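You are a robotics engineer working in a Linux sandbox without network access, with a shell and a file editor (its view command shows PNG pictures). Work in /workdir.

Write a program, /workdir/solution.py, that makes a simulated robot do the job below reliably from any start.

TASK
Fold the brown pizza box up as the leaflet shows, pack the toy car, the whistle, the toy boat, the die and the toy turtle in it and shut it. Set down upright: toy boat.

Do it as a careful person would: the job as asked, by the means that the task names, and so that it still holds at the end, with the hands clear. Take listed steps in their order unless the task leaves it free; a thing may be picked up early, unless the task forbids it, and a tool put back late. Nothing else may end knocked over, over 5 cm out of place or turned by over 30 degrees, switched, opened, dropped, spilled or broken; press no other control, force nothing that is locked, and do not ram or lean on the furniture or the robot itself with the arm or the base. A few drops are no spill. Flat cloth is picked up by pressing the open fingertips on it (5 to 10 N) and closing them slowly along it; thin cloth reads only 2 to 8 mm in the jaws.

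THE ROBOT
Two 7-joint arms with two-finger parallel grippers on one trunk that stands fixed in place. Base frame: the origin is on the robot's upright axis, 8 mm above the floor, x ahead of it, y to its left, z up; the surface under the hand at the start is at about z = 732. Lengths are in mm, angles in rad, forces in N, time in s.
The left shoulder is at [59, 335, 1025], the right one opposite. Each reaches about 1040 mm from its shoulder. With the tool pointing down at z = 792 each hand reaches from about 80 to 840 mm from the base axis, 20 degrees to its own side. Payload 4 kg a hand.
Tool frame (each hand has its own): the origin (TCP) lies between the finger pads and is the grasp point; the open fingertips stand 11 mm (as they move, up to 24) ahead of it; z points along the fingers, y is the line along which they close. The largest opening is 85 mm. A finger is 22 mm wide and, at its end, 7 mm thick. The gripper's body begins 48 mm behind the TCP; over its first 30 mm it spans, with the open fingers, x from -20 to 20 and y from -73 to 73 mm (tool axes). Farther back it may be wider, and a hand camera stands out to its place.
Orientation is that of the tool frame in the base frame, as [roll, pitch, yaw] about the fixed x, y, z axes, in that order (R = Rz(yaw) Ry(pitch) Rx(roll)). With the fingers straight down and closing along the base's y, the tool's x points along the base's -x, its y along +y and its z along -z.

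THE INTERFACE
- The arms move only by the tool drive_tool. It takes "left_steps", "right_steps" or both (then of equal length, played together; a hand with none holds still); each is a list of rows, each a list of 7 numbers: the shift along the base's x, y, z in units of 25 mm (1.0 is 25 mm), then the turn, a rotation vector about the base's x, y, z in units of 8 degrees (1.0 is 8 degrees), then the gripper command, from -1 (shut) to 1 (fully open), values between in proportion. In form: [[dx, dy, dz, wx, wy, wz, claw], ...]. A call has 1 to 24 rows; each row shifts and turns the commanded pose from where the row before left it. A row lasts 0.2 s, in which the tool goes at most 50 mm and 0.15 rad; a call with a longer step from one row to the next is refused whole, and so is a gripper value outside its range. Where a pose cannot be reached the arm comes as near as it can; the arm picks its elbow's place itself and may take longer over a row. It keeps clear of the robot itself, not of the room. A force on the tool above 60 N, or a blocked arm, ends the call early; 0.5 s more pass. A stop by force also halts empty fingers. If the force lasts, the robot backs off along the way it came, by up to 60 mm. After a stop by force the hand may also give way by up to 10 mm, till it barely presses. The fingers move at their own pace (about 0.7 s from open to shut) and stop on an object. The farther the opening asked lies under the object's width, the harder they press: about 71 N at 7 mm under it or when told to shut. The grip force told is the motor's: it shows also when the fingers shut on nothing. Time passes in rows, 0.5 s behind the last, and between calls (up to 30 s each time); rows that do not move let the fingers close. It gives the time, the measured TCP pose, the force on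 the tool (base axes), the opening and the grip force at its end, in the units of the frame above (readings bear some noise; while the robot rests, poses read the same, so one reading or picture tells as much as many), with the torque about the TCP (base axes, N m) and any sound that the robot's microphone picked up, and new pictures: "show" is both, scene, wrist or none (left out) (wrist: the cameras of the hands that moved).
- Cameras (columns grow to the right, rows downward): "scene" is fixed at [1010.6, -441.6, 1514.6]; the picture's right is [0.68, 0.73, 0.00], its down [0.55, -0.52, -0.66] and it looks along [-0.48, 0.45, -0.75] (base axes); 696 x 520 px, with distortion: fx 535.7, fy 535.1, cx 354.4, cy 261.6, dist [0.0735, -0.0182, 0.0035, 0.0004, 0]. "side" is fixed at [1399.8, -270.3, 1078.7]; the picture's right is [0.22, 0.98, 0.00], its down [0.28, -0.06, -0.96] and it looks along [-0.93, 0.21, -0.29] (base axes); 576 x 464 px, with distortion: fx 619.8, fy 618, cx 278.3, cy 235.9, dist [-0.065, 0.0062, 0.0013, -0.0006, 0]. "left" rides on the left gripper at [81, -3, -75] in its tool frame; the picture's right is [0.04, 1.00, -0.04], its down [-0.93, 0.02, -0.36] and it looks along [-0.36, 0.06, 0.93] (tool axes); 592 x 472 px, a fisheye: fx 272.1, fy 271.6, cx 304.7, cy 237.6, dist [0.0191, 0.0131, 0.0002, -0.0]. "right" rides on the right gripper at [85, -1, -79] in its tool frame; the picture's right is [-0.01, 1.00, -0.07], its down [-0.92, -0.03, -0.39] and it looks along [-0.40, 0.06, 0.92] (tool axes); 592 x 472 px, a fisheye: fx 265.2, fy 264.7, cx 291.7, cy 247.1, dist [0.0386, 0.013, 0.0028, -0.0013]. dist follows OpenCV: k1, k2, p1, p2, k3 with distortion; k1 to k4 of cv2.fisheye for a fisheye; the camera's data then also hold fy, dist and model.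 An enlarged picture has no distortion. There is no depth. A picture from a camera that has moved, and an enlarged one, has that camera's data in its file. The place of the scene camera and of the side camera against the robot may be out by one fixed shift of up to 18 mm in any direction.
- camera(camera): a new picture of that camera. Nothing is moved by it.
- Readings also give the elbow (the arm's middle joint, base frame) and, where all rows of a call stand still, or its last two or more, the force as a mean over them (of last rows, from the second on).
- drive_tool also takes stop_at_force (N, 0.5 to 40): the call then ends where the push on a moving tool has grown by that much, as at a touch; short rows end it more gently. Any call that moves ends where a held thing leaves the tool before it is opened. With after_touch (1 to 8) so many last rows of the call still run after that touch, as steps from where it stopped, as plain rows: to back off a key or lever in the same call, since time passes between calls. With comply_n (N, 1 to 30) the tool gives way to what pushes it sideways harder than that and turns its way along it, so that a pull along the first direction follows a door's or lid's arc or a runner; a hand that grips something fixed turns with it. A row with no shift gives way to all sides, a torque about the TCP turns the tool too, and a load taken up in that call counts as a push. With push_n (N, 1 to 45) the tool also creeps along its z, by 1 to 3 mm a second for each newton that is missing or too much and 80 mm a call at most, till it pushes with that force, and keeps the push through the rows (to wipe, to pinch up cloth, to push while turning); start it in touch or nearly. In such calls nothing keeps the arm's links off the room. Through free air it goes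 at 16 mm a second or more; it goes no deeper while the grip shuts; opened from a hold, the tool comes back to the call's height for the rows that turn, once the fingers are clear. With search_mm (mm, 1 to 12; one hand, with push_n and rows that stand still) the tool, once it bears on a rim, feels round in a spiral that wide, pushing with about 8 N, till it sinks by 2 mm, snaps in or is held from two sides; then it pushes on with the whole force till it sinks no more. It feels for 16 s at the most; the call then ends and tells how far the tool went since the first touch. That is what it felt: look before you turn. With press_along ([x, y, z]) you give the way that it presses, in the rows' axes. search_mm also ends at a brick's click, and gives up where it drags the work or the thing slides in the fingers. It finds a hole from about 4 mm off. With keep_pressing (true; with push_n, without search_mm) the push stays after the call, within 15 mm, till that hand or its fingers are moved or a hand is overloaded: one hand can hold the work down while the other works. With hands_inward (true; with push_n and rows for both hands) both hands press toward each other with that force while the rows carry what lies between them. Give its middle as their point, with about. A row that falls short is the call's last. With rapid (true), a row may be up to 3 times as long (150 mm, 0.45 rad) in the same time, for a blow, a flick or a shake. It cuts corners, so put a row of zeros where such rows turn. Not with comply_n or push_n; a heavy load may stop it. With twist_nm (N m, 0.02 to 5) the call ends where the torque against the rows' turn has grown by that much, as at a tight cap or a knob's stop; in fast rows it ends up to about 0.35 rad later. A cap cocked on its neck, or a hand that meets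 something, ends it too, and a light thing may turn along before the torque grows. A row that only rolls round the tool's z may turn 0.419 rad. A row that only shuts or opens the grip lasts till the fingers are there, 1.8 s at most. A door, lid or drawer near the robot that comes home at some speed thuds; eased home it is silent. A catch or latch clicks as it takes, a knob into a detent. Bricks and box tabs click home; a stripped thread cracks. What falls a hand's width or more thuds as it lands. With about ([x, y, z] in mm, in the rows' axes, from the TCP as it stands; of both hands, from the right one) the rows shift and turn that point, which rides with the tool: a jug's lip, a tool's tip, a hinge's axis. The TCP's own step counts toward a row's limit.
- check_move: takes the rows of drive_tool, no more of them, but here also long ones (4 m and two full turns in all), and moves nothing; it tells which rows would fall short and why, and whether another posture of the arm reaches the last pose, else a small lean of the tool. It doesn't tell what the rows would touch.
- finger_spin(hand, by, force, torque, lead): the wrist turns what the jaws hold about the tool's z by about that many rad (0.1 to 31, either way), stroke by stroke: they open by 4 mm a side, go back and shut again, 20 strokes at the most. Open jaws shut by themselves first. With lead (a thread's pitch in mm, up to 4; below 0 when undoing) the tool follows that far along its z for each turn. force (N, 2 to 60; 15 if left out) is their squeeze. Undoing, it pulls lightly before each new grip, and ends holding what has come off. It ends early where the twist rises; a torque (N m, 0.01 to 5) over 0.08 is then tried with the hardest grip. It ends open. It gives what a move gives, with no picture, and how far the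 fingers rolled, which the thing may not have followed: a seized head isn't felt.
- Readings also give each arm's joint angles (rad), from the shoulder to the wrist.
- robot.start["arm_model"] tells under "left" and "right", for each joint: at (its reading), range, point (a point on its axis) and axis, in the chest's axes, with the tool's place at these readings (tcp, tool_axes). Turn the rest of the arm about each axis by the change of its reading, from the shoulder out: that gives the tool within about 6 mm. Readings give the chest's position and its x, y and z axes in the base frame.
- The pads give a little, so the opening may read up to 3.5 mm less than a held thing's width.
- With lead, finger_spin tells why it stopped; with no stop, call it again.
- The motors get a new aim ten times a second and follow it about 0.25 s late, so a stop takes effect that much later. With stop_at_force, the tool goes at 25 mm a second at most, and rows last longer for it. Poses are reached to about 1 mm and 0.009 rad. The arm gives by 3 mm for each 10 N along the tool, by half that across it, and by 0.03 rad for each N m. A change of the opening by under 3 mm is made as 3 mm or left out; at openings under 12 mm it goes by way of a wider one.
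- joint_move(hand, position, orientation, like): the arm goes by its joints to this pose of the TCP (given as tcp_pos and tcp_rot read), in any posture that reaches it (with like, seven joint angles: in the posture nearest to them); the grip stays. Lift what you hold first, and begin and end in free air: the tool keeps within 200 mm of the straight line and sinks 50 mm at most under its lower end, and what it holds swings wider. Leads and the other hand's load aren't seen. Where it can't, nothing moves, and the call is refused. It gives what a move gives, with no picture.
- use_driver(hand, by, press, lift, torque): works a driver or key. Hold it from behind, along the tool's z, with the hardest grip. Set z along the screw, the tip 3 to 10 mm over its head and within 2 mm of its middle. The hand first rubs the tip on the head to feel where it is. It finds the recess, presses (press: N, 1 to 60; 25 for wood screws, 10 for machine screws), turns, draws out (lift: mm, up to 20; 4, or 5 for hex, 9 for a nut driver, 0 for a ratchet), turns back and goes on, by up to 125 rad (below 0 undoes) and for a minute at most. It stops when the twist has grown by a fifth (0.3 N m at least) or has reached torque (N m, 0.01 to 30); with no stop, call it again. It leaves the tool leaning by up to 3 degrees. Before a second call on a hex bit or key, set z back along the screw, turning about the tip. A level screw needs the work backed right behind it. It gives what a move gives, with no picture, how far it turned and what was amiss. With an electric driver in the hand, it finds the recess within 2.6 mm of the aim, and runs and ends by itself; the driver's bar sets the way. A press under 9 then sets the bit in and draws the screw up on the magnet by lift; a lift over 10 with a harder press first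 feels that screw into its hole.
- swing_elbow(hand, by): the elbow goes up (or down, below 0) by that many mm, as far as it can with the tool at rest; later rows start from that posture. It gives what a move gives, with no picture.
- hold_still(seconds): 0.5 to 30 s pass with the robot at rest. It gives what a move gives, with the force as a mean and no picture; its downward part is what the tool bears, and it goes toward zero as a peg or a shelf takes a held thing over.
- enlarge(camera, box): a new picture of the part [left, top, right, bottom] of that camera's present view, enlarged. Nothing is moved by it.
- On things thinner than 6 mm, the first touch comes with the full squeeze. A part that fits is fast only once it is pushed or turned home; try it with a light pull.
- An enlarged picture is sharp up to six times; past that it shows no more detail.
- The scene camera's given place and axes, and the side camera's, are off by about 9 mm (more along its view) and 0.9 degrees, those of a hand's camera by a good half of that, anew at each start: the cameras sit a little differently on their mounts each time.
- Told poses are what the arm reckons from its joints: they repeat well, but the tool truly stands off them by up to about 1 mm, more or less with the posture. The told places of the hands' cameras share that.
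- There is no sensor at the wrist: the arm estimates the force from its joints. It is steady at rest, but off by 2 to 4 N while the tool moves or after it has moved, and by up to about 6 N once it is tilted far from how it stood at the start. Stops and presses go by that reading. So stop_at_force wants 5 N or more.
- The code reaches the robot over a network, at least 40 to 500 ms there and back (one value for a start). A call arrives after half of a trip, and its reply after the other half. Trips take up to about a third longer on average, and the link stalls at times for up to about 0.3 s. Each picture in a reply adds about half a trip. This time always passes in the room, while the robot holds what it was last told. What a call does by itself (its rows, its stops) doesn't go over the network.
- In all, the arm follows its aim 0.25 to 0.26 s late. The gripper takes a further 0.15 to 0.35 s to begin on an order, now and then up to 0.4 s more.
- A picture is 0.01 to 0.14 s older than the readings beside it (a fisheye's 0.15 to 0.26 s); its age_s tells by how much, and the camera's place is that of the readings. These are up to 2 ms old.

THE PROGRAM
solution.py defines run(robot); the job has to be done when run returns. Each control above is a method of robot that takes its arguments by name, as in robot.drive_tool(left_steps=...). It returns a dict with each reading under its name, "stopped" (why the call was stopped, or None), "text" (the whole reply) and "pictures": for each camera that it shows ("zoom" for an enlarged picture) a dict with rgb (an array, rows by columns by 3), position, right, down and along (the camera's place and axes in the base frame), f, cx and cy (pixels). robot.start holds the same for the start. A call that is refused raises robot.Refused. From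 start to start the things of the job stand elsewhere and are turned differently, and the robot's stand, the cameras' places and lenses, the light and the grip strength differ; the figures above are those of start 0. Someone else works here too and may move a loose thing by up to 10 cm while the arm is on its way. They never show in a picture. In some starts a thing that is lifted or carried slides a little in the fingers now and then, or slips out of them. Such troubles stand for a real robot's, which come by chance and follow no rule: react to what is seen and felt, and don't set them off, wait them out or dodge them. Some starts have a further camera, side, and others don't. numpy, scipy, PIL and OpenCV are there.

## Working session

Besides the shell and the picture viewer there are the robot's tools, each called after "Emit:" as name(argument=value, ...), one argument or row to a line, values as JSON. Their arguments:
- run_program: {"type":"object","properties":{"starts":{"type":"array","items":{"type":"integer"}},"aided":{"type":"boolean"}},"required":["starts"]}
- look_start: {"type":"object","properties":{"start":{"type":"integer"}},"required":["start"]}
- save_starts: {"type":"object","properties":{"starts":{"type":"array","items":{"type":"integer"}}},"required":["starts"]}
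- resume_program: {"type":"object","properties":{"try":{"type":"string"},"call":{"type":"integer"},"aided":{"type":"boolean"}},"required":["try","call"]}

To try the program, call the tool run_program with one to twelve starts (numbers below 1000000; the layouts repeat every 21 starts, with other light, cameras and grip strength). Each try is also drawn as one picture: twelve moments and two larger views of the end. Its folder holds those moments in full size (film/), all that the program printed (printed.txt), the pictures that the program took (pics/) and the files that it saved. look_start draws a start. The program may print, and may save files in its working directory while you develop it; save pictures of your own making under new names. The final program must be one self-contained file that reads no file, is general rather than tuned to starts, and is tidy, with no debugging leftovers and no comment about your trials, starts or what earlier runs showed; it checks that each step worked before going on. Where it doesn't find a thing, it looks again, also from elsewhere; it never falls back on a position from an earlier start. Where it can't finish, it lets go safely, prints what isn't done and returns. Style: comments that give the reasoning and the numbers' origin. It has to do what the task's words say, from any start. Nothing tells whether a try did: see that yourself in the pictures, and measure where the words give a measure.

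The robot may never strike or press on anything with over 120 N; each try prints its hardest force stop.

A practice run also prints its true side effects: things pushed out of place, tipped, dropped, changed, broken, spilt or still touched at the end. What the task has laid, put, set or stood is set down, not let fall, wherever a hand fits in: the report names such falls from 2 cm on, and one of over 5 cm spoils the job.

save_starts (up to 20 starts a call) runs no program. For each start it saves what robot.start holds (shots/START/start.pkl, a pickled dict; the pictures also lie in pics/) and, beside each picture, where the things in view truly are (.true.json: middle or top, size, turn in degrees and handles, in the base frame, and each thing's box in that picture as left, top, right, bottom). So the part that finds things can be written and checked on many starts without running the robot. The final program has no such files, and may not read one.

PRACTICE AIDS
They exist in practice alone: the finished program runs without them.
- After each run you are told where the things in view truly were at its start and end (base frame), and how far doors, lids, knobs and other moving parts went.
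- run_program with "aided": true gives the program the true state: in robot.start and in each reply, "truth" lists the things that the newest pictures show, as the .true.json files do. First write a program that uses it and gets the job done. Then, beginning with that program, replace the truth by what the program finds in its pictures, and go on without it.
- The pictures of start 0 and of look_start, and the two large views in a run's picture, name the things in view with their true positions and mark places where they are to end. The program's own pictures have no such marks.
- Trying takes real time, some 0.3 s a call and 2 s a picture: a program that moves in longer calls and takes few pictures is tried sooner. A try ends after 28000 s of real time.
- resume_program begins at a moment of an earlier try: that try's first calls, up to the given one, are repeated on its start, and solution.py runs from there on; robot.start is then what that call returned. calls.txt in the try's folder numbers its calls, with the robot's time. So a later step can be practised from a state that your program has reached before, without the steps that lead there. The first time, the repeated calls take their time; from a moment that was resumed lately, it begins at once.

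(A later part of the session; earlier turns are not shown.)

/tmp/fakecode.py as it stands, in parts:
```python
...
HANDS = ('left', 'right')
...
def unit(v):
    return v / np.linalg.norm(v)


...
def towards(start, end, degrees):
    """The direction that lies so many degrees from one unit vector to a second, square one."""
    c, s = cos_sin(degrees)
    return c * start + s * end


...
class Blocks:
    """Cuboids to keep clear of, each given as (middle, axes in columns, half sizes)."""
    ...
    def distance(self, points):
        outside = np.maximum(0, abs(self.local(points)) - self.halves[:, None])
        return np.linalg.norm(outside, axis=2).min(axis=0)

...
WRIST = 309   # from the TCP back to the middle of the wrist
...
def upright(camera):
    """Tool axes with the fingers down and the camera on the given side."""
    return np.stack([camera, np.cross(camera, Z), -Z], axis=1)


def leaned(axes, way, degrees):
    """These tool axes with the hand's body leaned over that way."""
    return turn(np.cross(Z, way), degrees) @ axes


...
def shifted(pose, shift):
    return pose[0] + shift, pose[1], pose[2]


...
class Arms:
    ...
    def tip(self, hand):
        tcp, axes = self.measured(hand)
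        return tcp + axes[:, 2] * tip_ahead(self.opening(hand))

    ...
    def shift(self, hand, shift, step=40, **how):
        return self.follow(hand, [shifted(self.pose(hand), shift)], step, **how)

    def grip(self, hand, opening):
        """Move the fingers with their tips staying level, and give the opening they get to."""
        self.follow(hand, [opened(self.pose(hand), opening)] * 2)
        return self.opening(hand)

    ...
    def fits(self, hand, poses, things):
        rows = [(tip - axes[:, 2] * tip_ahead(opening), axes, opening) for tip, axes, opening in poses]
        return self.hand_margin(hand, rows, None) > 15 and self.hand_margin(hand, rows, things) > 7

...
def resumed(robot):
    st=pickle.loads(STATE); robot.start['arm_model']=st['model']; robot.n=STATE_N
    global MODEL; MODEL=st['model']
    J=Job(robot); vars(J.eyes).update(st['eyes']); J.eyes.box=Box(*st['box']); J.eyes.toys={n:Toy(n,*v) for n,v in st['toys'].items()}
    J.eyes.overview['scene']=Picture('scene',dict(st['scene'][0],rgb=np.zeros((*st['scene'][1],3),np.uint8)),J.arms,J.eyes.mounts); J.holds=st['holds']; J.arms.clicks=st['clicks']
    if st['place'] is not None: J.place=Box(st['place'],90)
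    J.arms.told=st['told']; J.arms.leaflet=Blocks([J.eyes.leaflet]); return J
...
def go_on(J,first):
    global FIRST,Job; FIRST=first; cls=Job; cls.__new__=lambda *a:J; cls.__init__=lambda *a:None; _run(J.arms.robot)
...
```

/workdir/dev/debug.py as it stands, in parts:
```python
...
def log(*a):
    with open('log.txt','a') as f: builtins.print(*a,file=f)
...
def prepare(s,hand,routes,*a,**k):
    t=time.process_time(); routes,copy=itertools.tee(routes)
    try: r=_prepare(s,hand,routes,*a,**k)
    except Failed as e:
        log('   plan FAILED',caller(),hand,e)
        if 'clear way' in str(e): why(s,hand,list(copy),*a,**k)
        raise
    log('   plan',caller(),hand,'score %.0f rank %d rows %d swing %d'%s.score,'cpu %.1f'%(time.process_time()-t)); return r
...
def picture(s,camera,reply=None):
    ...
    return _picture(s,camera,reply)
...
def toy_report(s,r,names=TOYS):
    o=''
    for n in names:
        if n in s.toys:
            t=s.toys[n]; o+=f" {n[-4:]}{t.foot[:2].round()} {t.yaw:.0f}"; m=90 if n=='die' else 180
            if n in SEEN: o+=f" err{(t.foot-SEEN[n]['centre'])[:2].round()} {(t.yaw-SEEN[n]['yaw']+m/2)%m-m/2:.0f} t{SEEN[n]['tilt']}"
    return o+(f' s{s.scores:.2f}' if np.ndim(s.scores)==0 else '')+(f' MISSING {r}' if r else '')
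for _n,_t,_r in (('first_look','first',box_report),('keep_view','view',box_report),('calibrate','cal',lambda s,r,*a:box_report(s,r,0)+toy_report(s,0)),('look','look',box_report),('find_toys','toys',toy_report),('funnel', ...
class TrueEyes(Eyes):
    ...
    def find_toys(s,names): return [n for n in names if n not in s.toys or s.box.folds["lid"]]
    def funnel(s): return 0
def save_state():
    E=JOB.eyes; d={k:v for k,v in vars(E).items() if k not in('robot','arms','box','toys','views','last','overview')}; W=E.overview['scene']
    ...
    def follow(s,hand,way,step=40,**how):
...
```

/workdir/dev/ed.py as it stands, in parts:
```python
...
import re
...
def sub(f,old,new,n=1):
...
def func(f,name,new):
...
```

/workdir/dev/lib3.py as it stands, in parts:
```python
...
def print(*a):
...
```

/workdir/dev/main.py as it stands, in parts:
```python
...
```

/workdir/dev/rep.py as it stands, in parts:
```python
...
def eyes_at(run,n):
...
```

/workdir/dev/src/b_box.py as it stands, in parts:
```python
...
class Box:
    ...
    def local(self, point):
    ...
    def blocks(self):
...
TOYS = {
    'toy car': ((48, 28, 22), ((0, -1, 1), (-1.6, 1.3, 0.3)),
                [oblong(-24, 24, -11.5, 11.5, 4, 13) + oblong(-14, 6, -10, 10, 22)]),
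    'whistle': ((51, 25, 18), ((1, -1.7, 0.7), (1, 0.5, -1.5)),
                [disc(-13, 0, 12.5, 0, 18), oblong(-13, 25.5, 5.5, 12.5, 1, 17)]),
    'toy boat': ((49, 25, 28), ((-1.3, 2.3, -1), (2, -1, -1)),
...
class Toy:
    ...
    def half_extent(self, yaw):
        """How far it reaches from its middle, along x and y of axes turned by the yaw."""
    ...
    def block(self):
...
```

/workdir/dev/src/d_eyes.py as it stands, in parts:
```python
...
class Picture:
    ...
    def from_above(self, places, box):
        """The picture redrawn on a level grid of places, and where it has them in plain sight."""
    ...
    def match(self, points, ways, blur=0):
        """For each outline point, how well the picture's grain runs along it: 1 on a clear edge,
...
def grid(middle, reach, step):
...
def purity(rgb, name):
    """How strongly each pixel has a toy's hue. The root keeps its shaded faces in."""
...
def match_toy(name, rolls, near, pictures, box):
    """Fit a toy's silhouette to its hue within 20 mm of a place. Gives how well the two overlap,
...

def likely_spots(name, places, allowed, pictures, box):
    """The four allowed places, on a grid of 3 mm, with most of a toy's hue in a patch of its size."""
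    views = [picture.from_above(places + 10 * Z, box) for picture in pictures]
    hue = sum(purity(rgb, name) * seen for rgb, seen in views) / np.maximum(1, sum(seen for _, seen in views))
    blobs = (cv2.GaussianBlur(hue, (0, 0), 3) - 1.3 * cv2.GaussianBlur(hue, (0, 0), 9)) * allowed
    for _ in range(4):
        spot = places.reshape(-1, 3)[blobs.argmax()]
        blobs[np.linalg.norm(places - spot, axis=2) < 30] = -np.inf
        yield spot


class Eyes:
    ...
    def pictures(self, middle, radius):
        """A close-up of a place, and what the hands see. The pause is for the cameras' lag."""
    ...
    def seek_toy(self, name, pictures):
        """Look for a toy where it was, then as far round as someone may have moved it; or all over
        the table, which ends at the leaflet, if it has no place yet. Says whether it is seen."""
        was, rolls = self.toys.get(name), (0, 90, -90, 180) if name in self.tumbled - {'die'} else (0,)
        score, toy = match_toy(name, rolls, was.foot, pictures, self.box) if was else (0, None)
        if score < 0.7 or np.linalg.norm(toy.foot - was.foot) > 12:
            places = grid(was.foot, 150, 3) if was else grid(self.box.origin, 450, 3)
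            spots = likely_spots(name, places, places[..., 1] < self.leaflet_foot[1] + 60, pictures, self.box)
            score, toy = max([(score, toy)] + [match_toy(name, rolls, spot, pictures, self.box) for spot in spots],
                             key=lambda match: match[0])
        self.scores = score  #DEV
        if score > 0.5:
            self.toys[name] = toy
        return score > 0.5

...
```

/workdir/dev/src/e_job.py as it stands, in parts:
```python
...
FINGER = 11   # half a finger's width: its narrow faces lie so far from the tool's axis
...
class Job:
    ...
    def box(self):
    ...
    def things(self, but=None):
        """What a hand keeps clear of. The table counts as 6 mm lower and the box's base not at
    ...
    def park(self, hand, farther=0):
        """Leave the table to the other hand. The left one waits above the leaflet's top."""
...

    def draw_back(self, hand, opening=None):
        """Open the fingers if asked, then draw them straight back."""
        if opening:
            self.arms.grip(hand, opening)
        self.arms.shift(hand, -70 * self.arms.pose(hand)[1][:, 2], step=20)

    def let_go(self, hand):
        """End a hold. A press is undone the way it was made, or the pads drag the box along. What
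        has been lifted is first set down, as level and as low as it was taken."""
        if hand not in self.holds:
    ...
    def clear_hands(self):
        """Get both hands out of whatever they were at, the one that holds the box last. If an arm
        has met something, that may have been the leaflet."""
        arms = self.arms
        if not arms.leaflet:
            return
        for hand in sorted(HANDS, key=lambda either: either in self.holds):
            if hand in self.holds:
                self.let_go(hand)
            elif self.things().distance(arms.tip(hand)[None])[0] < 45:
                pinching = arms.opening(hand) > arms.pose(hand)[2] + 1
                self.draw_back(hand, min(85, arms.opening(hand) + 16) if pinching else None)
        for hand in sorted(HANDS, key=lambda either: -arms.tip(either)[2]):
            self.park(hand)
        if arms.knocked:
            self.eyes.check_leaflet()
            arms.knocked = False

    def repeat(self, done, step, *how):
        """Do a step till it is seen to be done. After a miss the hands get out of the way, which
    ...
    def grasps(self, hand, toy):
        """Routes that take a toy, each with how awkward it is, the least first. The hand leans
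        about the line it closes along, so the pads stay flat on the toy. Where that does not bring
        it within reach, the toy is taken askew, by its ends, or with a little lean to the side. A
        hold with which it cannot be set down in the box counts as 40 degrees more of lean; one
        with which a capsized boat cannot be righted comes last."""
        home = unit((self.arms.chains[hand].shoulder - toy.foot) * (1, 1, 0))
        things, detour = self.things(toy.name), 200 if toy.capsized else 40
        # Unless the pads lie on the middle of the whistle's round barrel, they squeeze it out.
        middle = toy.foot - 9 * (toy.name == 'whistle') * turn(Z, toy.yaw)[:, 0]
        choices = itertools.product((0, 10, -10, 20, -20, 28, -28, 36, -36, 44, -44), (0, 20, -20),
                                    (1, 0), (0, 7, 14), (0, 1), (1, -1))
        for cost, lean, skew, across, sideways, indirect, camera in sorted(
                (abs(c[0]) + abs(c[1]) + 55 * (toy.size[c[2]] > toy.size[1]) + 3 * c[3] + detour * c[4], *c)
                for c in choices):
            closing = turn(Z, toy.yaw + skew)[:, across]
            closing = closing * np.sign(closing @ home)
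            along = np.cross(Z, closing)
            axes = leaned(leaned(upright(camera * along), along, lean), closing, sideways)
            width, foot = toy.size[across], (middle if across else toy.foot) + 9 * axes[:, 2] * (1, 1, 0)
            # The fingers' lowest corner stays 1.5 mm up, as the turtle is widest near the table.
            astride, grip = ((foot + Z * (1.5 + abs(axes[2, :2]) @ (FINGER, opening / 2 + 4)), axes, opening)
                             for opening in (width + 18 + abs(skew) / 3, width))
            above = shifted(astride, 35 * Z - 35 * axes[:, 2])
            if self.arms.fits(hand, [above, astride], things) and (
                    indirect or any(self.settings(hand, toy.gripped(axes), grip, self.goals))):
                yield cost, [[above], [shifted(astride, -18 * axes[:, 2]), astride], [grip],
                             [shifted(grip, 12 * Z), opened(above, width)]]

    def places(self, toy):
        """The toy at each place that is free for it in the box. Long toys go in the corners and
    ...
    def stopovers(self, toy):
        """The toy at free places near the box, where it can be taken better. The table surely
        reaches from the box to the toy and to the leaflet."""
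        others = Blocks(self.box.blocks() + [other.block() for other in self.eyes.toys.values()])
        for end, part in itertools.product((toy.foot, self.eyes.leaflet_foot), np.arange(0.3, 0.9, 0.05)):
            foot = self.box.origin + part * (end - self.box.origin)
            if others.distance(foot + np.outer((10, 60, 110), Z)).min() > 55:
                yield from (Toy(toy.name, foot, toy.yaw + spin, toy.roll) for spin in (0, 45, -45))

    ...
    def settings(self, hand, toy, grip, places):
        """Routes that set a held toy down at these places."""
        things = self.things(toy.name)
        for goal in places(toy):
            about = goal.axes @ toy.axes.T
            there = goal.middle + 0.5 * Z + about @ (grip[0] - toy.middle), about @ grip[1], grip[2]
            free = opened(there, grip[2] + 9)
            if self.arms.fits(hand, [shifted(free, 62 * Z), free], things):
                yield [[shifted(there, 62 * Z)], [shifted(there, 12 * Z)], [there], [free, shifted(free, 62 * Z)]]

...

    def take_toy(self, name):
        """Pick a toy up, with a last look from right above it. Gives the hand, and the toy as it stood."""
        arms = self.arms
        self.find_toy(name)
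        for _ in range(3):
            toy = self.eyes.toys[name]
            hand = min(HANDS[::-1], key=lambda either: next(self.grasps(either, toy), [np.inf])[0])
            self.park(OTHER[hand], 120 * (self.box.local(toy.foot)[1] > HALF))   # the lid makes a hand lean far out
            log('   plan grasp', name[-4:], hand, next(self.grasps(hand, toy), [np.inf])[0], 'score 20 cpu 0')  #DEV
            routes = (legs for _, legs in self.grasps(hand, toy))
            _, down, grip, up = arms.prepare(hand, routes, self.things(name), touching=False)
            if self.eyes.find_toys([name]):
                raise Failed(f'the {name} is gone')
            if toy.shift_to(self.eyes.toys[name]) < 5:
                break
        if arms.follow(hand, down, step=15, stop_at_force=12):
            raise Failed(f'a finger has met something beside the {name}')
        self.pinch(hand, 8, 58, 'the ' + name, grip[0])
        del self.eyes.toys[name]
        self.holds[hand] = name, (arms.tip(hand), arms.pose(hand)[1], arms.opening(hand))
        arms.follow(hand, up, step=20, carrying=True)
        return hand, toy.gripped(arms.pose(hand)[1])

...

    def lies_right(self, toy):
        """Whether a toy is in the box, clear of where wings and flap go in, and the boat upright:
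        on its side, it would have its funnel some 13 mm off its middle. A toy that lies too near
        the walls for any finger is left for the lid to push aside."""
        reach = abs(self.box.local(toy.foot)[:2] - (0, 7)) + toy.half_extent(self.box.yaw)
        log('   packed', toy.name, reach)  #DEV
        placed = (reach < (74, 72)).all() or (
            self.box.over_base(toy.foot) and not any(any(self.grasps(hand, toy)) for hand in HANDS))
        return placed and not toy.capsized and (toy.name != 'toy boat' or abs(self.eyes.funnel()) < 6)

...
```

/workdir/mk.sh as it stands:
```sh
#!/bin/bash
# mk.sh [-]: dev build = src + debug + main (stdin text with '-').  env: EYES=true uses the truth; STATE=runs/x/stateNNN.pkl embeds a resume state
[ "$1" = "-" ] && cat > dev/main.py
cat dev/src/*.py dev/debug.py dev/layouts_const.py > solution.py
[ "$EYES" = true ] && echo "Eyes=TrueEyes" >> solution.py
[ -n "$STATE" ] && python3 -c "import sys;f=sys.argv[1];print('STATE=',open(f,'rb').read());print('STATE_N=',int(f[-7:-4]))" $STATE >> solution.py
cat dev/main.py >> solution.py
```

```bash
cd /workdir; for i in 502 507; do echo == $i; grep -A22 -m1 "plan grasp boat" /tmp/fake$i/log.txt | grep -v "plan hover" | sed -E 's/err .* g / g /; s/ +/ /g' | cut -c1-120; done | head -42; grep "plan grasp boat\|\] pinch<take" /tmp/fake516/log.txt | sed -n 3,8p | sed -E 's/err .* g / g /; s/ +/ /g'| cut -c1-100;  grep -m1 TOYS /tmp/fake519/log.txt; grep -m1 -B1 "plan grasp boat" /tmp/fake519/log.txt | head -1
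```

```text
== 502
 plan grasp boat left 65 score 20 cpu 0
 [185] take_toy<pack_toy l [186.2 -71.5 72.9] g 67.0 [ 0.4 0.9 -0.1 1.1 0.3 1. 1.8]
 plan take_toy<pack_toy left score 15 rank 3 rows 36 swing 0 cpu 1.0
 [186] take_toy<pack_toy l [190.3 -76. 3.4] g 67.0 [ 0.4 1. -0.1 1.2 0.3 0.9 1.8]
 [187] pinch<take_toy l [190.7 -76.4 0.4] g 0 [ 0.4 1. -0.1 1.2 0.3 0.9 1.8]
 [188] take_toy<pack_toy l [186.2 -71.5 72.9] g 49.0 [ 0.4 0.9 -0.1 1.1 0.3 1. 1.8]
 [191] carry<pack_toy l [142.2 17.8 75.1] g 49.0 [ 0.1 1.4 -0. 0.5 -0.6 1.9 2.3]
 plan carry<pack_toy left score 5 rank 3 rows 11 swing 2 cpu 0.4
 [192] pack_toy<pack l [142.2 17.8 25.1] g 49.0 [ 0.1 1.4 -0. 0.5 -0.6 1.8 2.3]
 [193] pack_toy<pack l [142.2 17.8 13.1] g 49.0 [ 0.1 1.5 -0. 0.5 -0.6 1.8 2.3]
 [194] pack_toy<pack l [142.2 17.8 13.1] g 58.0 [ 0.1 1.5 -0. 0.5 -0.6 1.8 2.3]
 [195] pack_toy<pack l [142.2 17.8 75.1] g 58.0 [ 0.1 1.4 -0. 0.5 -0.6 1.9 2.3]
 packed toy boat [173.7 31.1]
RETRY pack_toy ('toy boat',) it did not come out right 
 ! out of reach
 [196] draw_back<clear_hands l [179.1 -23.2 118.2] g 58.0 [ 0.1 1.6 -0.1 -0.3 -0.7 2.3 1.9]
RETRY pack_toy ('toy boat',) the left hand was stopped: it cannot get there clear_hands:1229 > draw_back:1195 > shift:48
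 [197] hover<park r [-330. 137.8 250. ] g 0 [-0.6 0.3 -0.6 1.7 0.2 1.2 -1.5]
 plan FAILED hover<park left the left hand has no clear way
 why 3 work /1 travel far=3@0 /21 arm j4=-30@0 /22
 why 2 work /1 travel far=4@0 /20 arm j4=-32@0 /21
RETRY pack_toy ('toy boat',) the left hand has no clear way clear_hands:1231 > park:1186 > hover:1176
== 507
 plan grasp boat right 111 score 20 cpu 0
 [194] take_toy<pack_toy r [184.1 170.1 71.5] g 46.00000000000001 [ 0.6 0.8 -0.4 1.6 0.4 0.9 1.3]
 plan take_toy<pack_toy right score 19 rank 1 rows 19 swing 0 cpu 0.7
 [195] take_toy<pack_toy r [184.1 170.1 1.5] g 46.00000000000001 [ 0.6 0.9 -0.4 1.6 0.4 0.7 1.3]
 [196] pinch<take_toy r [184.1 170.1 1.1] g 0 [ 0.6 0.9 -0.4 1.6 0.4 0.7 1.3]
 [197] take_toy<pack_toy r [184.1 170.1 71.5] g 28.000000000000007 [ 0.6 0.8 -0.4 1.6 0.4 0.9 1.3]
 plan FAILED carry<pack_toy right the right hand has no clear way
 [198] carry<pack_toy r [138.1 127.5 64. ] g 28.000000000000007 [ 0.6 0.7 -0.2 1.6 0.2 0.8 0.8]
 plan carry<pack_toy right score 20 rank 1 rows 8 swing 0 cpu 0.1
 [199] pack_toy<pack r [138.1 127.5 14. ] g 28.000000000000007 [ 0.6 0.8 -0.2 1.6 0.2 0.7 0.8]
 [200] pack_toy<pack r [138.1 127.5 2. ] g 28.000000000000007 [ 0.6 0.8 -0.2 1.6 0.2 0.7 0.8]
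 [201] pack_toy<pack r [138.1 127.5 2. ] g 37.00000000000001 [ 0.6 0.8 -0.2 1.6 0.2 0.7 0.8]
 [202] pack_toy<pack r [138.1 127.5 64. ] g 37.00000000000001 [ 0.6 0.7 -0.2 1.6 0.2 0.8 0.8]
 packed toy boat [163.6 136.4]
RETRY pack_toy ('toy boat',) it did not come out right 
 [203] draw_back<clear_hands r [138.1 127.5 134. ] g 37.00000000000001 [ 0.5 0.6 -0.2 1.5 0.2 1. 0.8]
 [204] hover<park l [360. 180. 320.] g 0 [ 0.8 0.1 0.5 1.7 -0.1 1.4 -1.8]
 [206] hover<park r [-330. 130. 250.] g 0 [ 0.1 0.3 0.6 1.7 -0.2 1.2 -1. ]
 plan grasp boat left 75 score 20 cpu 0
 [207] pinch<take_toy l [ 232.5 -240.6 2.4] g 0 [ 0.3 1.2 0.1 0.6 0.3 1.1 -1.2]
 plan grasp boat left 75 score 20 cpu 0
 [220] pinch<take_toy l [ 129.3 -133.5 2.9] g 0 [ 0.5 1.1 0.1 1.1 0.3 0.9 -1.5]
 plan grasp boat left 140 score 20 cpu 0
 [233] pinch<take_toy l [142.2 9.8 1.6] g 0 [ 0.3 0.8 -0. 1.6 0. 0.8 -0.5]
TOYS {'toy car': (array([ 332.3, -124.6]), 184), 'whistle': (array([501. ,  42.9]), 23), 'toy boat': (array([850. ,  62.2]), 195), 'die': (array([790.5,  12.8]), 126), 'toy turtle': (array([696.8,  39.5]), 212)}
   plan hover<park left score 20 rank 1 rows 1 swing 0 cpu 0.0
```

```bash
cd /workdir/dev; python3 - <<'E'
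from ed import *
sub('e','''        hold with which it cannot be set down in the box counts as 40 degrees more of lean; one
        with which a capsized boat cannot be righted comes last."""''','''        hold with which it cannot be set down in the box counts as 40 degrees more of lean. Holds
        that right a capsized boat come before all others, and lean about as far as they will after."""''')
sub('e',"        things, detour = self.things(toy.name), 200 if toy.capsized else 40\n","        things = self.things(toy.name)\n")
sub('e','''        for cost, lean, skew, across, sideways, indirect, camera in sorted(
                (abs(c[0]) + abs(c[1]) + 55 * (toy.size[c[2]] > toy.size[1]) + 3 * c[3] + detour * c[4], *c)
                for c in choices):
''','''
        def awkward(lean, skew, across, sideways, indirect, _):
            if toy.capsized and not (indirect or across):
                return abs(abs(lean) - 31) + abs(skew) + 3 * sideways - 200
            return abs(lean) + abs(skew) + 3 * sideways + 55 * (toy.size[across] > toy.size[1]) + 40 * indirect

        for cost, lean, skew, across, sideways, indirect, camera in sorted((awkward(*c), *c) for c in choices):
''')
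sub('e','''        """Routes that set a held toy down at these places."""''','''        """Routes that set a held toy down at these places, with neither finger under it."""''')
sub('e',"            if self.arms.fits(hand, [shifted(free, 62 * Z), free], things):","            if abs(free[1][2, 1]) < 0.3 and self.arms.fits(hand, [shifted(free, 62 * Z), free], things):")
sub('e',"toy.roll) for spin in (0, 45, -45))","toy.roll) for spin in spins)")
sub('e','''        for end, part in itertools.product((toy.foot, self.eyes''','''        spins = (45, 90, 0) if toy.capsized else (0, 45, -45)
        for end, part in itertools.product((toy.foot, self.eyes''')
func('e','draw_back','''
    def draw_back(self, hand, opening=None):
        """Open the fingers if asked, then draw them straight back, or as straight as the reach allows."""
        if opening:
            self.arms.grip(hand, opening)
        tcp, axes, _ = self.arms.told[hand]
        wrist = tcp - (WRIST + 70) * axes[:, 2] - self.arms.chains[hand].shoulder
        self.arms.shift(hand, -70 * axes[:, 2] - unit(wrist) * max(0, np.linalg.norm(wrist) - 728), step=20)
''')
sub('e','''        for hand in sorted(HANDS, key=lambda either: -arms.tip(either)[2]):
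            self.park(hand)
''','''        for hand in sorted(HANDS, key=lambda either: -arms.tip(either)[2]):
            try:
                self.park(hand)
            except NoWay:   # it stands too near something for any way to count as clear
                arms.shift(hand, 30 * Z + 60 * unit(arms.chains[hand].shoulder - arms.tip(hand)), stop_at_force=15)
                self.park(hand)
''')
E
cd ..; timeout 560 ./fk.sh $(seq 500 520) | cut -c1-1500
```

```text
500: 2 boat stopover | 501: 1 boat stopover | 502: 1 boat stopover | 503: 2 boat stopover | 504: 1 boat stopover | 505: 1 boat stopover | 506: 1 boat stopover | 507: 3 boat stopover | 508: 1 boat stopover | 509: 2 boat stopover | 510: 2 boat stopover | 511: 2 boat stopover | 512: 1 boat stopover | 513: 2 boat stopover | 514: 2 boat stopover | 515: 1 boat stopover | 516: 1 boat stopover | 517: 2 boat stopover | 518: 1 boat stopover | 519 STOP: 12 boat the right hand has no clear way | 520: 1 boat stopover | 
```

```bash
cd /workdir; tail -2 runs/067_start2024/calls.txt | cut -c1-100; STATE=runs/067_start2024/state405.pkl ./mk.sh - <<'E'
def main(robot):
    J=resumed(robot); J.eyes.tumbled=set(TOYS); go_on(J,5)
E
```

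```text
404 780.6 s camera
405 781.1 s camera
```

Emit:
resume_program(
  try="067_start2024",
  call=405,
  aided=true,
)

```text
start 2024: the program ran to its end; ended at 1208 s after 329 calls; force stops 0; side effects: none; picture: runs/068_start2024/film.png
truly, at the start (base frame, mm): brown pizza box middle [544.0, -66.0, 742.0], turned 106.0 degrees; toy car middle [341.0, 80.0, 752.0], turned -85.0 degrees; brown pizza box inside top [543.0, -67.0, 744.0], turned 106.0 degrees; whistle middle [834.0, -15.0, 750.0], turned 14.0 degrees; toy boat middle [738.0, 101.0, 754.0], turned -169.0 degrees; die middle [765.0, -60.0, 752.0], turned 90.0 degrees; toy turtle middle [505.0, 74.0, 751.0], turned -162.0 degrees; brown pizza box left back ear middle [476.0, -193.0, 742.0], turned to 0.0 degrees (shut 90.0, open 0.0); brown pizza box left side middle [573.0, -164.0, 742.0], turned to 0.0 degrees (shut 90.0, open 0.0); brown pizza box back wall middle [446.0, -95.0, 742.0], turned to -0.0 degrees (shut 90.0, open 0.0); brown pizza box left lid wing middle [377.0, -212.0, 742.0], turned to 0.0 degrees (shut 90.0, open 0.0); brown pizza box left front ear middle [673.0, -135.0, 742.0], turned to -0.0 degrees (shut 90.0, open 0.0); box leaflet middle [646.0, 258.0, 873.0], turned 5.0 degrees; brown pizza box lid middle [353.0, -123.0, 742.0], turned to -0.0 degrees (shut 90.0, open 0.0); brown pizza box front wall middle [643.0, -37.0, 742.0], turned to -0.0 degrees (shut 90.0, open 0.0); brown pizza box right back ear middle [418.0, 3.0, 742.0], turned to 0.0 degrees (shut 90.0, open 0.0)
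truly, at the end (base frame, mm): brown pizza box middle [592.0, -94.0, 742.0], turned 90.0 degrees; toy car middle [623.0, -137.0, 758.0], turned 179.0 degrees; brown pizza box inside top [591.0, -94.0, 744.0], turned 90.0 degrees; whistle middle [552.0, -51.0, 755.0], turned 1.0 degrees; toy boat middle [640.0, -55.0, 756.0], turned -87.0 degrees; die middle [587.0, -96.0, 755.0], turned 90.0 degrees; toy turtle middle [549.0, -121.0, 754.0], turned 178.0 degrees; brown pizza box left lid wing middle [427.0, -169.0, 830.0], turned to 96.2 degrees (shut 90.0, open 0.0); box leaflet middle [646.0, 258.0, 873.0], turned 5.0 degrees; brown pizza box lid flap middle [364.0, -94.0, 880.0], turned to 63.5 degrees (shut 90.0, open 0.0); brown pizza box left back ear middle [514.0, -153.0, 763.0], turned to 90.0 degrees (shut 90.0, open 0.0); folded orange t-shirt middle [459.0, 472.0, 772.0], turned 96.0 degrees; brown pizza box left side middle [592.0, -176.0, 763.0], turned to 88.6 degrees (shut 90.0, open 0.0); brown pizza box right lid wing middle [427.0, -19.0, 830.0], turned to 96.4 degrees (shut 90.0, open 0.0); brown pizza box lid middle [419.0, -94.0, 816.0], turned to -0.6 degrees (shut 90.0, open 0.0); folded orange t-shirt middle [450.0, 467.0, 751.0], turned 94.0 degrees
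truly, parts that move: brown pizza box left back ear turns from 90 (shut) to 0 (open) degrees: 0 at the start, 0 to 90 on the way, 90 at the end; brown pizza box left side turns from 90 (shut) to 0 (open) degrees: 0 at the start, 0 to 88.6 on the way, 88.6 at the end; brown pizza box back wall turns from 90 (shut) to 0 (open) degrees: -0 at the start, -0 to 40.8 on the way, 39.5 at the end; brown pizza box left lid wing turns from 90 (shut) to 0 (open) degrees: 0 at the start, 0 to 96.2 on the way, 96.2 at the end; brown pizza box left front ear turns from 90 (shut) to 0 (open) degrees: -0 at the start, -0 to 89.5 on the way, 89.5 at the end; brown pizza box lid turns from 90 (shut) to 0 (open) degrees: -0 at the start, -0.6 to 0.1 on the way, -0.6 at the end; brown pizza box front wall turns from 90 (shut) to 0 (open) degrees: -0 at the start, -0 to 89.4 on the way, 89.4 at the end; brown pizza box right back ear turns from 90 (shut) to 0 (open) degrees: 0 at the start, 0 to 89.8 on the way, 89.7 at the end
Stopped, as the right hand has no clear way. Not done: getting every toy into the box; shutting the lid
```

```bash
cd /workdir; grep "^TOYS\|RETRY\|plan grasp\|\] pinch<take\|FUNNEL\| ! " runs/068*/log.txt | sed -E 's/err \[.* g / g /; s/ +/ /g; s/score.*//' | cut -c1-125 | head -60
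```

```text
TOYS 409 783s cpu1 car[363. 47.] 108 err[ 2. -2.] 2 t90 s0.83 
 plan grasp car right 10 
TOYS 416 796s cpu1 car[362. 47.] 108 err[ 1. -2.] 2 t90 s0.77 
 [418] pinch<take_toy r [138. 223.8 3.3] g 23.6 box[590, -93, 742] 90 t0 ba=41 fl=64 s+=90 be+=90 w+=96 s-=89 be-=90 w-=96
TOYS 436 824s cpu5 car[ 630. -136.] 0 err[ 9. -1.] 1 t90 s0.64 
TOYS 440 832s cpu1 stle[703. -15.] 4 err[ 2. -1.] -1 t90 s0.83 
 plan grasp stle right 10 
TOYS 446 840s cpu1 stle[700. -15.] 4 err[-1. -1.] -1 t90 s0.81 
 [448] pinch<take_toy r [ 78.1 -108.4 3.2] g 20.7 box[590, -93, 742] 90 t0 fr=89 ri=80 in=99 ba=41 s+=90 be+=90 s-=89 fe-=90 
TOYS 466 868s cpu2 stle[550. -50.] 0 err[1. 0.] -1 t90 s0.80 
TOYS 470 872s cpu5 boat[615. 106.] 36 err[ 4. -7.] 5 t90 s0.67 
 plan grasp boat right 20 
TOYS 476 884s cpu2 boat[613. 109.] 24 err[ 2. -4.] -7 t90 s0.72 
 plan grasp boat right 0 
TOYS 482 891s cpu2 boat[613. 109.] 24 err[ 2. -4.] -7 t90 s0.73 
 [484] pinch<take_toy r [201.4 -27.2 1.6] g 22.0 box[590, -93, 742] 90 t0 fr=89 ri=80 in=99 ba=41 s+=90 be+=90 w+=96 be-=90
TOYS 502 921s cpu2 boat[639. -54.] 272 err[-1. 0.] -1 t90 s0.80 
RETRY pack_toy ('toy boat',) it did not come out right 
TOYS 513 937s cpu1 boat[639. -55.] 272 err[-1. -1.] -1 t90 s0.86 
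TOYS 517 940s cpu1 boat[639. -55.] 272 err[-1. -1.] -1 t90 s0.86 
 plan grasp boat right inf 
RETRY pack_toy ('toy boat',) the right hand has no clear way pack_toy:1972 > take_toy:1955
TOYS 528 953s cpu1 boat[639. -55.] 272 err[-1. -1.] -1 t90 s0.86 
TOYS 532 956s cpu1 boat[639. -55.] 272 err[-1. -1.] -1 t90 s0.85 
 plan grasp boat right inf 
RETRY pack_toy ('toy boat',) the right hand has no clear way pack_toy:1972 > take_toy:1955
TOYS 543 968s cpu1 boat[639. -55.] 272 err[-1. -1.] -1 t90 s0.86 
TOYS 547 972s cpu1 boat[639. -55.] 272 err[-1. -1.] -1 t90 s0.85 
 plan grasp boat right inf 
RETRY pack_toy ('toy boat',) the right hand has no clear way pack_toy:1972 > take_toy:1955
TOYS 558 984s cpu1 boat[639. -55.] 272 err[-1. -1.] -1 t90 s0.84 
TOYS 562 988s cpu1 boat[639. -55.] 272 err[-1. -1.] -1 t90 s0.85 
 plan grasp boat right inf 
RETRY pack_toy ('toy boat',) the right hand has no clear way pack_toy:1972 > take_toy:1955
TOYS 573 1000s cpu1 boat[639. -55.] 272 err[-1. -1.] -1 t90 s0.85 
TOYS 577 1004s cpu1 boat[639. -55.] 272 err[-1. -1.] -1 t90 s0.85 
 plan grasp boat right inf 
RETRY pack_toy ('toy boat',) the right hand has no clear way pack_toy:1972 > take_toy:1955
TOYS 584 1012s cpu0 die[765. -61.] 0 err[-0. -1.] 0 t0 s0.88 
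 plan grasp die right 10 
TOYS 591 1026s cpu0 die[765. -60.] 0 err[-0. -0.] 0 t0 s0.89 
 [593] pinch<take_toy r [ 30.4 -176.4 2.3] g 23.2 box[592, -93, 742] 90 t0 fr=89 ri=80 in=99 ba=40 s+=90 be+=90 s-=89 fe-=90 
TOYS 611 1052s cpu0 die[588. -96.] 80 err[1. 0.] -10 t0 s0.83 
TOYS 615 1055s cpu1 rtle[577. 118.] 32 err[-1. 1.] 2 t180 s0.76 
 plan grasp rtle right 20 
TOYS 621 1064s cpu1 rtle[577. 117.] 32 err[-1. 0.] 2 t180 s0.78 
 [623] pinch<take_toy r [212.1 11.4 4.8] g 27.6 box[592, -94, 742] 90 t0 fr=89 ri=80 in=99 ba=40 s+=90 be+=90 w+=96
TOYS 642 1096s cpu1 rtle[ 549. -121.] 176 err[ 0. -0.] -2 t180 s0.80 
TOYS 652 1108s cpu8 car[ 627. -138.] 180 err[ 4. -1.] 1 t90 stle[553. -51.] 0 err[1. 0.] -1 t90 boat[639. -57.] 272 err[-1. -
TOYS 656 1118s cpu1 boat[639. -57.] 272 err[-1. -2.] -1 t90 s0.81 
 plan grasp boat right inf 
RETRY pack_toy ('toy boat',) the right hand has no clear way pack_toy:1972 > take_toy:1955
TOYS 667 1132s cpu1 boat[639. -56.] 272 err[-1. -1.] -1 t90 s0.85 
TOYS 671 1136s cpu1 boat[639. -56.] 272 err[-1. -1.] -1 t90 s0.86 
 plan grasp boat right inf 
RETRY pack_toy ('toy boat',) the right hand has no clear way pack_toy:1972 > take_toy:1955
TOYS 682 1148s cpu1 boat[639. -56.] 272 err[-1. -1.] -1 t90 s0.86 
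TOYS 686 1152s cpu1 boat[639. -56.] 272 err[-1. -1.] -1 t90 s0.83 
 plan grasp boat right inf 
RETRY pack_toy ('toy boat',) the right hand has no clear way pack_toy:1972 > take_toy:1955
```

```bash
cd /workdir/dev; python3 - <<'E'
from ed import *
sub('e','''    def take_toy(self, name):
''','''    def drag_clear(self, hand, toy):
        """Pull a toy that no finger fits beside into the open, with some 8 N on its top."""
        things = self.things(toy.name)
        near = Blocks([self.eyes.leaflet] + self.box.blocks()[1:]
                      + [other.block() for other in self.eyes.toys.values() if other is not toy])
        ends = toy.middle + np.outer((1, -1), toy.axes[:, 0]) * (toy.size[0] - toy.size[1]) / 2
        pull = max((22 * towards(X, Y, angle) for angle in range(0, 360, 15)),
                   key=lambda way: near.distance(ends + way).min() + near.distance(ends + way / 2).min())
        top, home = toy.foot + toy.size[2] * Z, unit((self.arms.chains[hand].shoulder - toy.foot) * (1, 1, 0))

        def route(lean, way, camera, aside):
            axes = leaned(upright(towards(self.box.x, self.box.y, camera)), way, lean)
            low = top + pull * aside + Z * abs(axes[2, :2]) @ (FINGER, 7.5) * Z
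            return [[(low + 60 * Z, axes, 0), (low + 8 * Z, axes, 0)],
                    [(low + part * pull + z * Z, axes, 0) for part, z in ((0, -5), (1, -5), (1, 8), (1, 60))]]

        routes = itertools.starmap(route, itertools.product((0, 15, 30, 42), (unit(pull), home), range(0, 360, 90), (0, 0.25)))
        down, drag = self.arms.prepare(hand, routes, things, touching=False)
        self.arms.follow(hand, down[1:], step=20)
        self.arms.follow(hand, drag, step=5, stop_at_force=25)

    def take_toy(self, name):
''')
sub('e',"low = top + pull * aside + Z * abs(axes[2, :2]) @ (FINGER, 7.5) * Z","low = top + pull * aside + Z * (abs(axes[2, :2]) @ (FINGER, 3))")
sub('e',"""        routes = itertools.starmap(route, itertools.product((0, 15, 30, 42), (unit(pull), home), range(0, 360, 90), (0, 0.25)))
        down, drag = self.arms.prepare(hand, routes, things, touching=False)""","""        choices = itertools.product((0, 15, 30, 42), (unit(pull), home), range(0, 360, 90), (0, 0.25))
        down, drag = self.arms.prepare(hand, itertools.starmap(route, choices), self.things(toy.name), touching=False)""")
sub('e','''with some 8 N on its top."""
        things = self.things(toy.name)
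''','''with some 8 N on its top."""
''')
sub('e','''            _, down, grip, up = arms.prepare(hand, routes, self.things(name), touching=False)
''','''            try:
                _, down, grip, up = arms.prepare(hand, routes, self.things(name), touching=False)
            except NoWay:
                self.drag_clear(hand, toy)
                raise
''')
func('e','lies_right','''
    def lies_right(self, toy):
        """Whether a toy is in the box, clear of where wings and flap go in, and the boat upright."""
        reach = abs(self.box.local(toy.foot)[:2] - (0, 7)) + toy.half_extent(self.box.yaw)
        log('   packed', toy.name, reach)  #DEV
        if (reach > (74, 72)).any() or toy.capsized:
            return False
        return toy.name != 'toy boat' or funnel_on_top(toy, self.eyes.pictures(toy.foot, 130), self.box)
''')
func('d','funnel','')
sub('d','''def likely_spots(''','''def funnel_on_top(boat, pictures, box):
    """Whether the boat's red funnel is over its keel, seen from as steeply above as can be. On
    its side, the boat has it some 13 mm off. Red farther out counts for less: it may be the whistle."""
    aboard = grid(25 * Z, 18, 1)
    places = boat.foot + aboard @ boat.axes.T
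    views = [(unit(picture.eye - boat.foot)[2], *picture.from_above(places, box)) for picture in pictures]
    _, rgb, seen = max(views, key=lambda view: view[0] * view[2][10:-10].mean())
    red = np.minimum(purity(rgb, 'whistle'), 3) * seen - abs(aboard[..., 1]) / 8
    return red.max() > 0.5 and abs(aboard.reshape(-1, 3)[red.argmax(), 1]) < 3


def likely_spots(''')
sub('d','''        self.scores = score  #DEV
''','''        if name == 'toy boat' and rolls[1:] and toy and not toy.roll and not funnel_on_top(toy, pictures, self.box):
            score, toy = max((0.8 * score, toy), match_toy(name, rolls[1:], toy.foot, pictures, self.box),
                             key=lambda match: match[0])
        self.scores = score  #DEV
''')
sub('debug.py',",('funnel','funnel',lambda s,r:r))",")")
sub('debug.py',"    def funnel(s): return 0\n","    def pictures(s,*a): globals()['funnel_on_top']=lambda *a:True\n")
sub('debug.py','{t.yaw:.0f}"; m=90','{t.yaw:.0f}"+(f" r{t.roll}" if t.roll else ""); m=90')
E
tail -c 300 src/d_eyes.py | cat -A | tail -4 | cut -c1-80; cat > t22.py <<'E'
from rep import *
for run,n in (('067',401),('068',470),('068',476),('068',482),('068',502),('068',513),('063_start1997',513),('063_start2020',357),('063_start2020',378),('063_start2020',516)):
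    E,d=eyes_at(run,n); name='toy boat'; E.tumbled={name}; m=E.find_toys([name]); T=E.toys.get(name); print(n,m,T.foot.round(),T.yaw,T.roll,round(E.scores,2))
E
OMP_NUM_THREADS=1 python3 t22.py
```

```text
        radius = np.linalg.norm(np.ptp(feet, axis=0)) / 2 + (170 if set(names) <
        pictures = self.pictures((np.min(feet, axis=0) + np.max(feet, axis=0)) /
        return [name for name in names if not self.seek_toy(name, pictures)]$
$
401 [] [612. 112. 740.] 28 -90 0.61
470 [] [613. 111. 740.] 28 -90 0.64
476 [] [613. 111. 740.] 32 -90 0.65
482 [] [613. 111. 740.] 32 -90 0.66
502 [] [639. -54. 743.] 272 -90 0.8
513 [] [639. -55. 743.] 272 -90 0.86
513 [] [ 548. -120.  740.] 0 0 0.92
357 [] [355. 104. 737.] 336 0 0.79
378 [] [623. -43. 740.] 180 0 0.89
516 [] [549. -42. 740.] 184 0 0.72
```

```bash
cd /workdir; cat mk.sh; cat tidy.sh; cat fk.sh; wc dev/src/*.py; cat dev/main.py; ls runs | tail -20
```

```text
#!/bin/bash
# mk.sh [-]: dev build = src + debug + main (stdin text with '-').  env: EYES=true uses the truth; STATE=runs/x/stateNNN.pkl embeds a resume state
[ "$1" = "-" ] && cat > dev/main.py
cat dev/src/*.py dev/debug.py dev/layouts_const.py > solution.py
[ "$EYES" = true ] && echo "Eyes=TrueEyes" >> solution.py
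[ -n "$STATE" ] && python3 -c "import sys;f=sys.argv[1];print('STATE=',open(f,'rb').read());print('STATE_N=',int(f[-7:-4]))" $STATE >> solution.py
cat dev/main.py >> solution.py
#!/bin/bash
# tidy.sh: final build = src without the #DEV lines
cd /workdir; cat dev/src/*.py | grep -v '#DEV' | python3 -c "
import sys,re
s=sys.stdin.read()
s=re.sub(r'\n{4,}','\n\n\n',s)
s=re.sub(r'\n+(# -{20})',r'\n\n\n\1',s)
open('solution.py','w').write(s.rstrip('\n')+'\n')"
python3 -c "import solution" && rm -rf __pycache__; wc solution.py
#!/bin/bash
# fk.sh ids: kinematic stand-in; prints only stops, retries (counted) and low scores
cd /workdir; export OMP_NUM_THREADS=1; cp dev/main.py /tmp/main.keep; : > dev/main.py; EYES=true ./mk.sh; cp solution.py /tmp/fakecode.py; cp /tmp/main.keep dev/main.py; ./mk.sh
CODE=/tmp/fakecode.py python3 dev/fake.py "$@" > /tmp/fk.txt
for i in ${@:-$(seq 0 20)}; do L=/tmp/fake$i/log.txt; r=$(grep RETRY $L | sed -E "s/RETRY //; s/ [a-z_]+:[0-9]+.*//; s/it did not come out right/stopover/; s/pack_toy//; s/[(),']//g; s/toy //" | uniq -c | tr -s ' \n' ' '); [ -n "$r" ] && echo -n "$i$(grep -q STOPPED $L && echo ' STOP'):$r| "; done; echo; grep -E "^[0-9]" /tmp/fk.txt | grep -v " ok" | cut -c1-200
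    84    346   2496 dev/src/a_head.py
   167   1117   7893 dev/src/b_box.py
   355   2245  18101 dev/src/c_arms.py
   513   3511  28257 dev/src/d_eyes.py
  1062   6921  55682 dev/src/e_job.py
  2181  14140 112429 total
def main(robot):
    J=resumed(robot); J.eyes.tumbled=set(TOYS); go_on(J,5)
062_start2009
062_start2012
062_start2013
063_start1997
063_start2006
063_start2013
063_start2017
063_start2020
063_start2022
063_start2023
063_start2024
063_start2025
063_start2026
063_start2028
063_start2029
064_start2023
065_start2023
066_start2023
067_start2024
068_start2024
```

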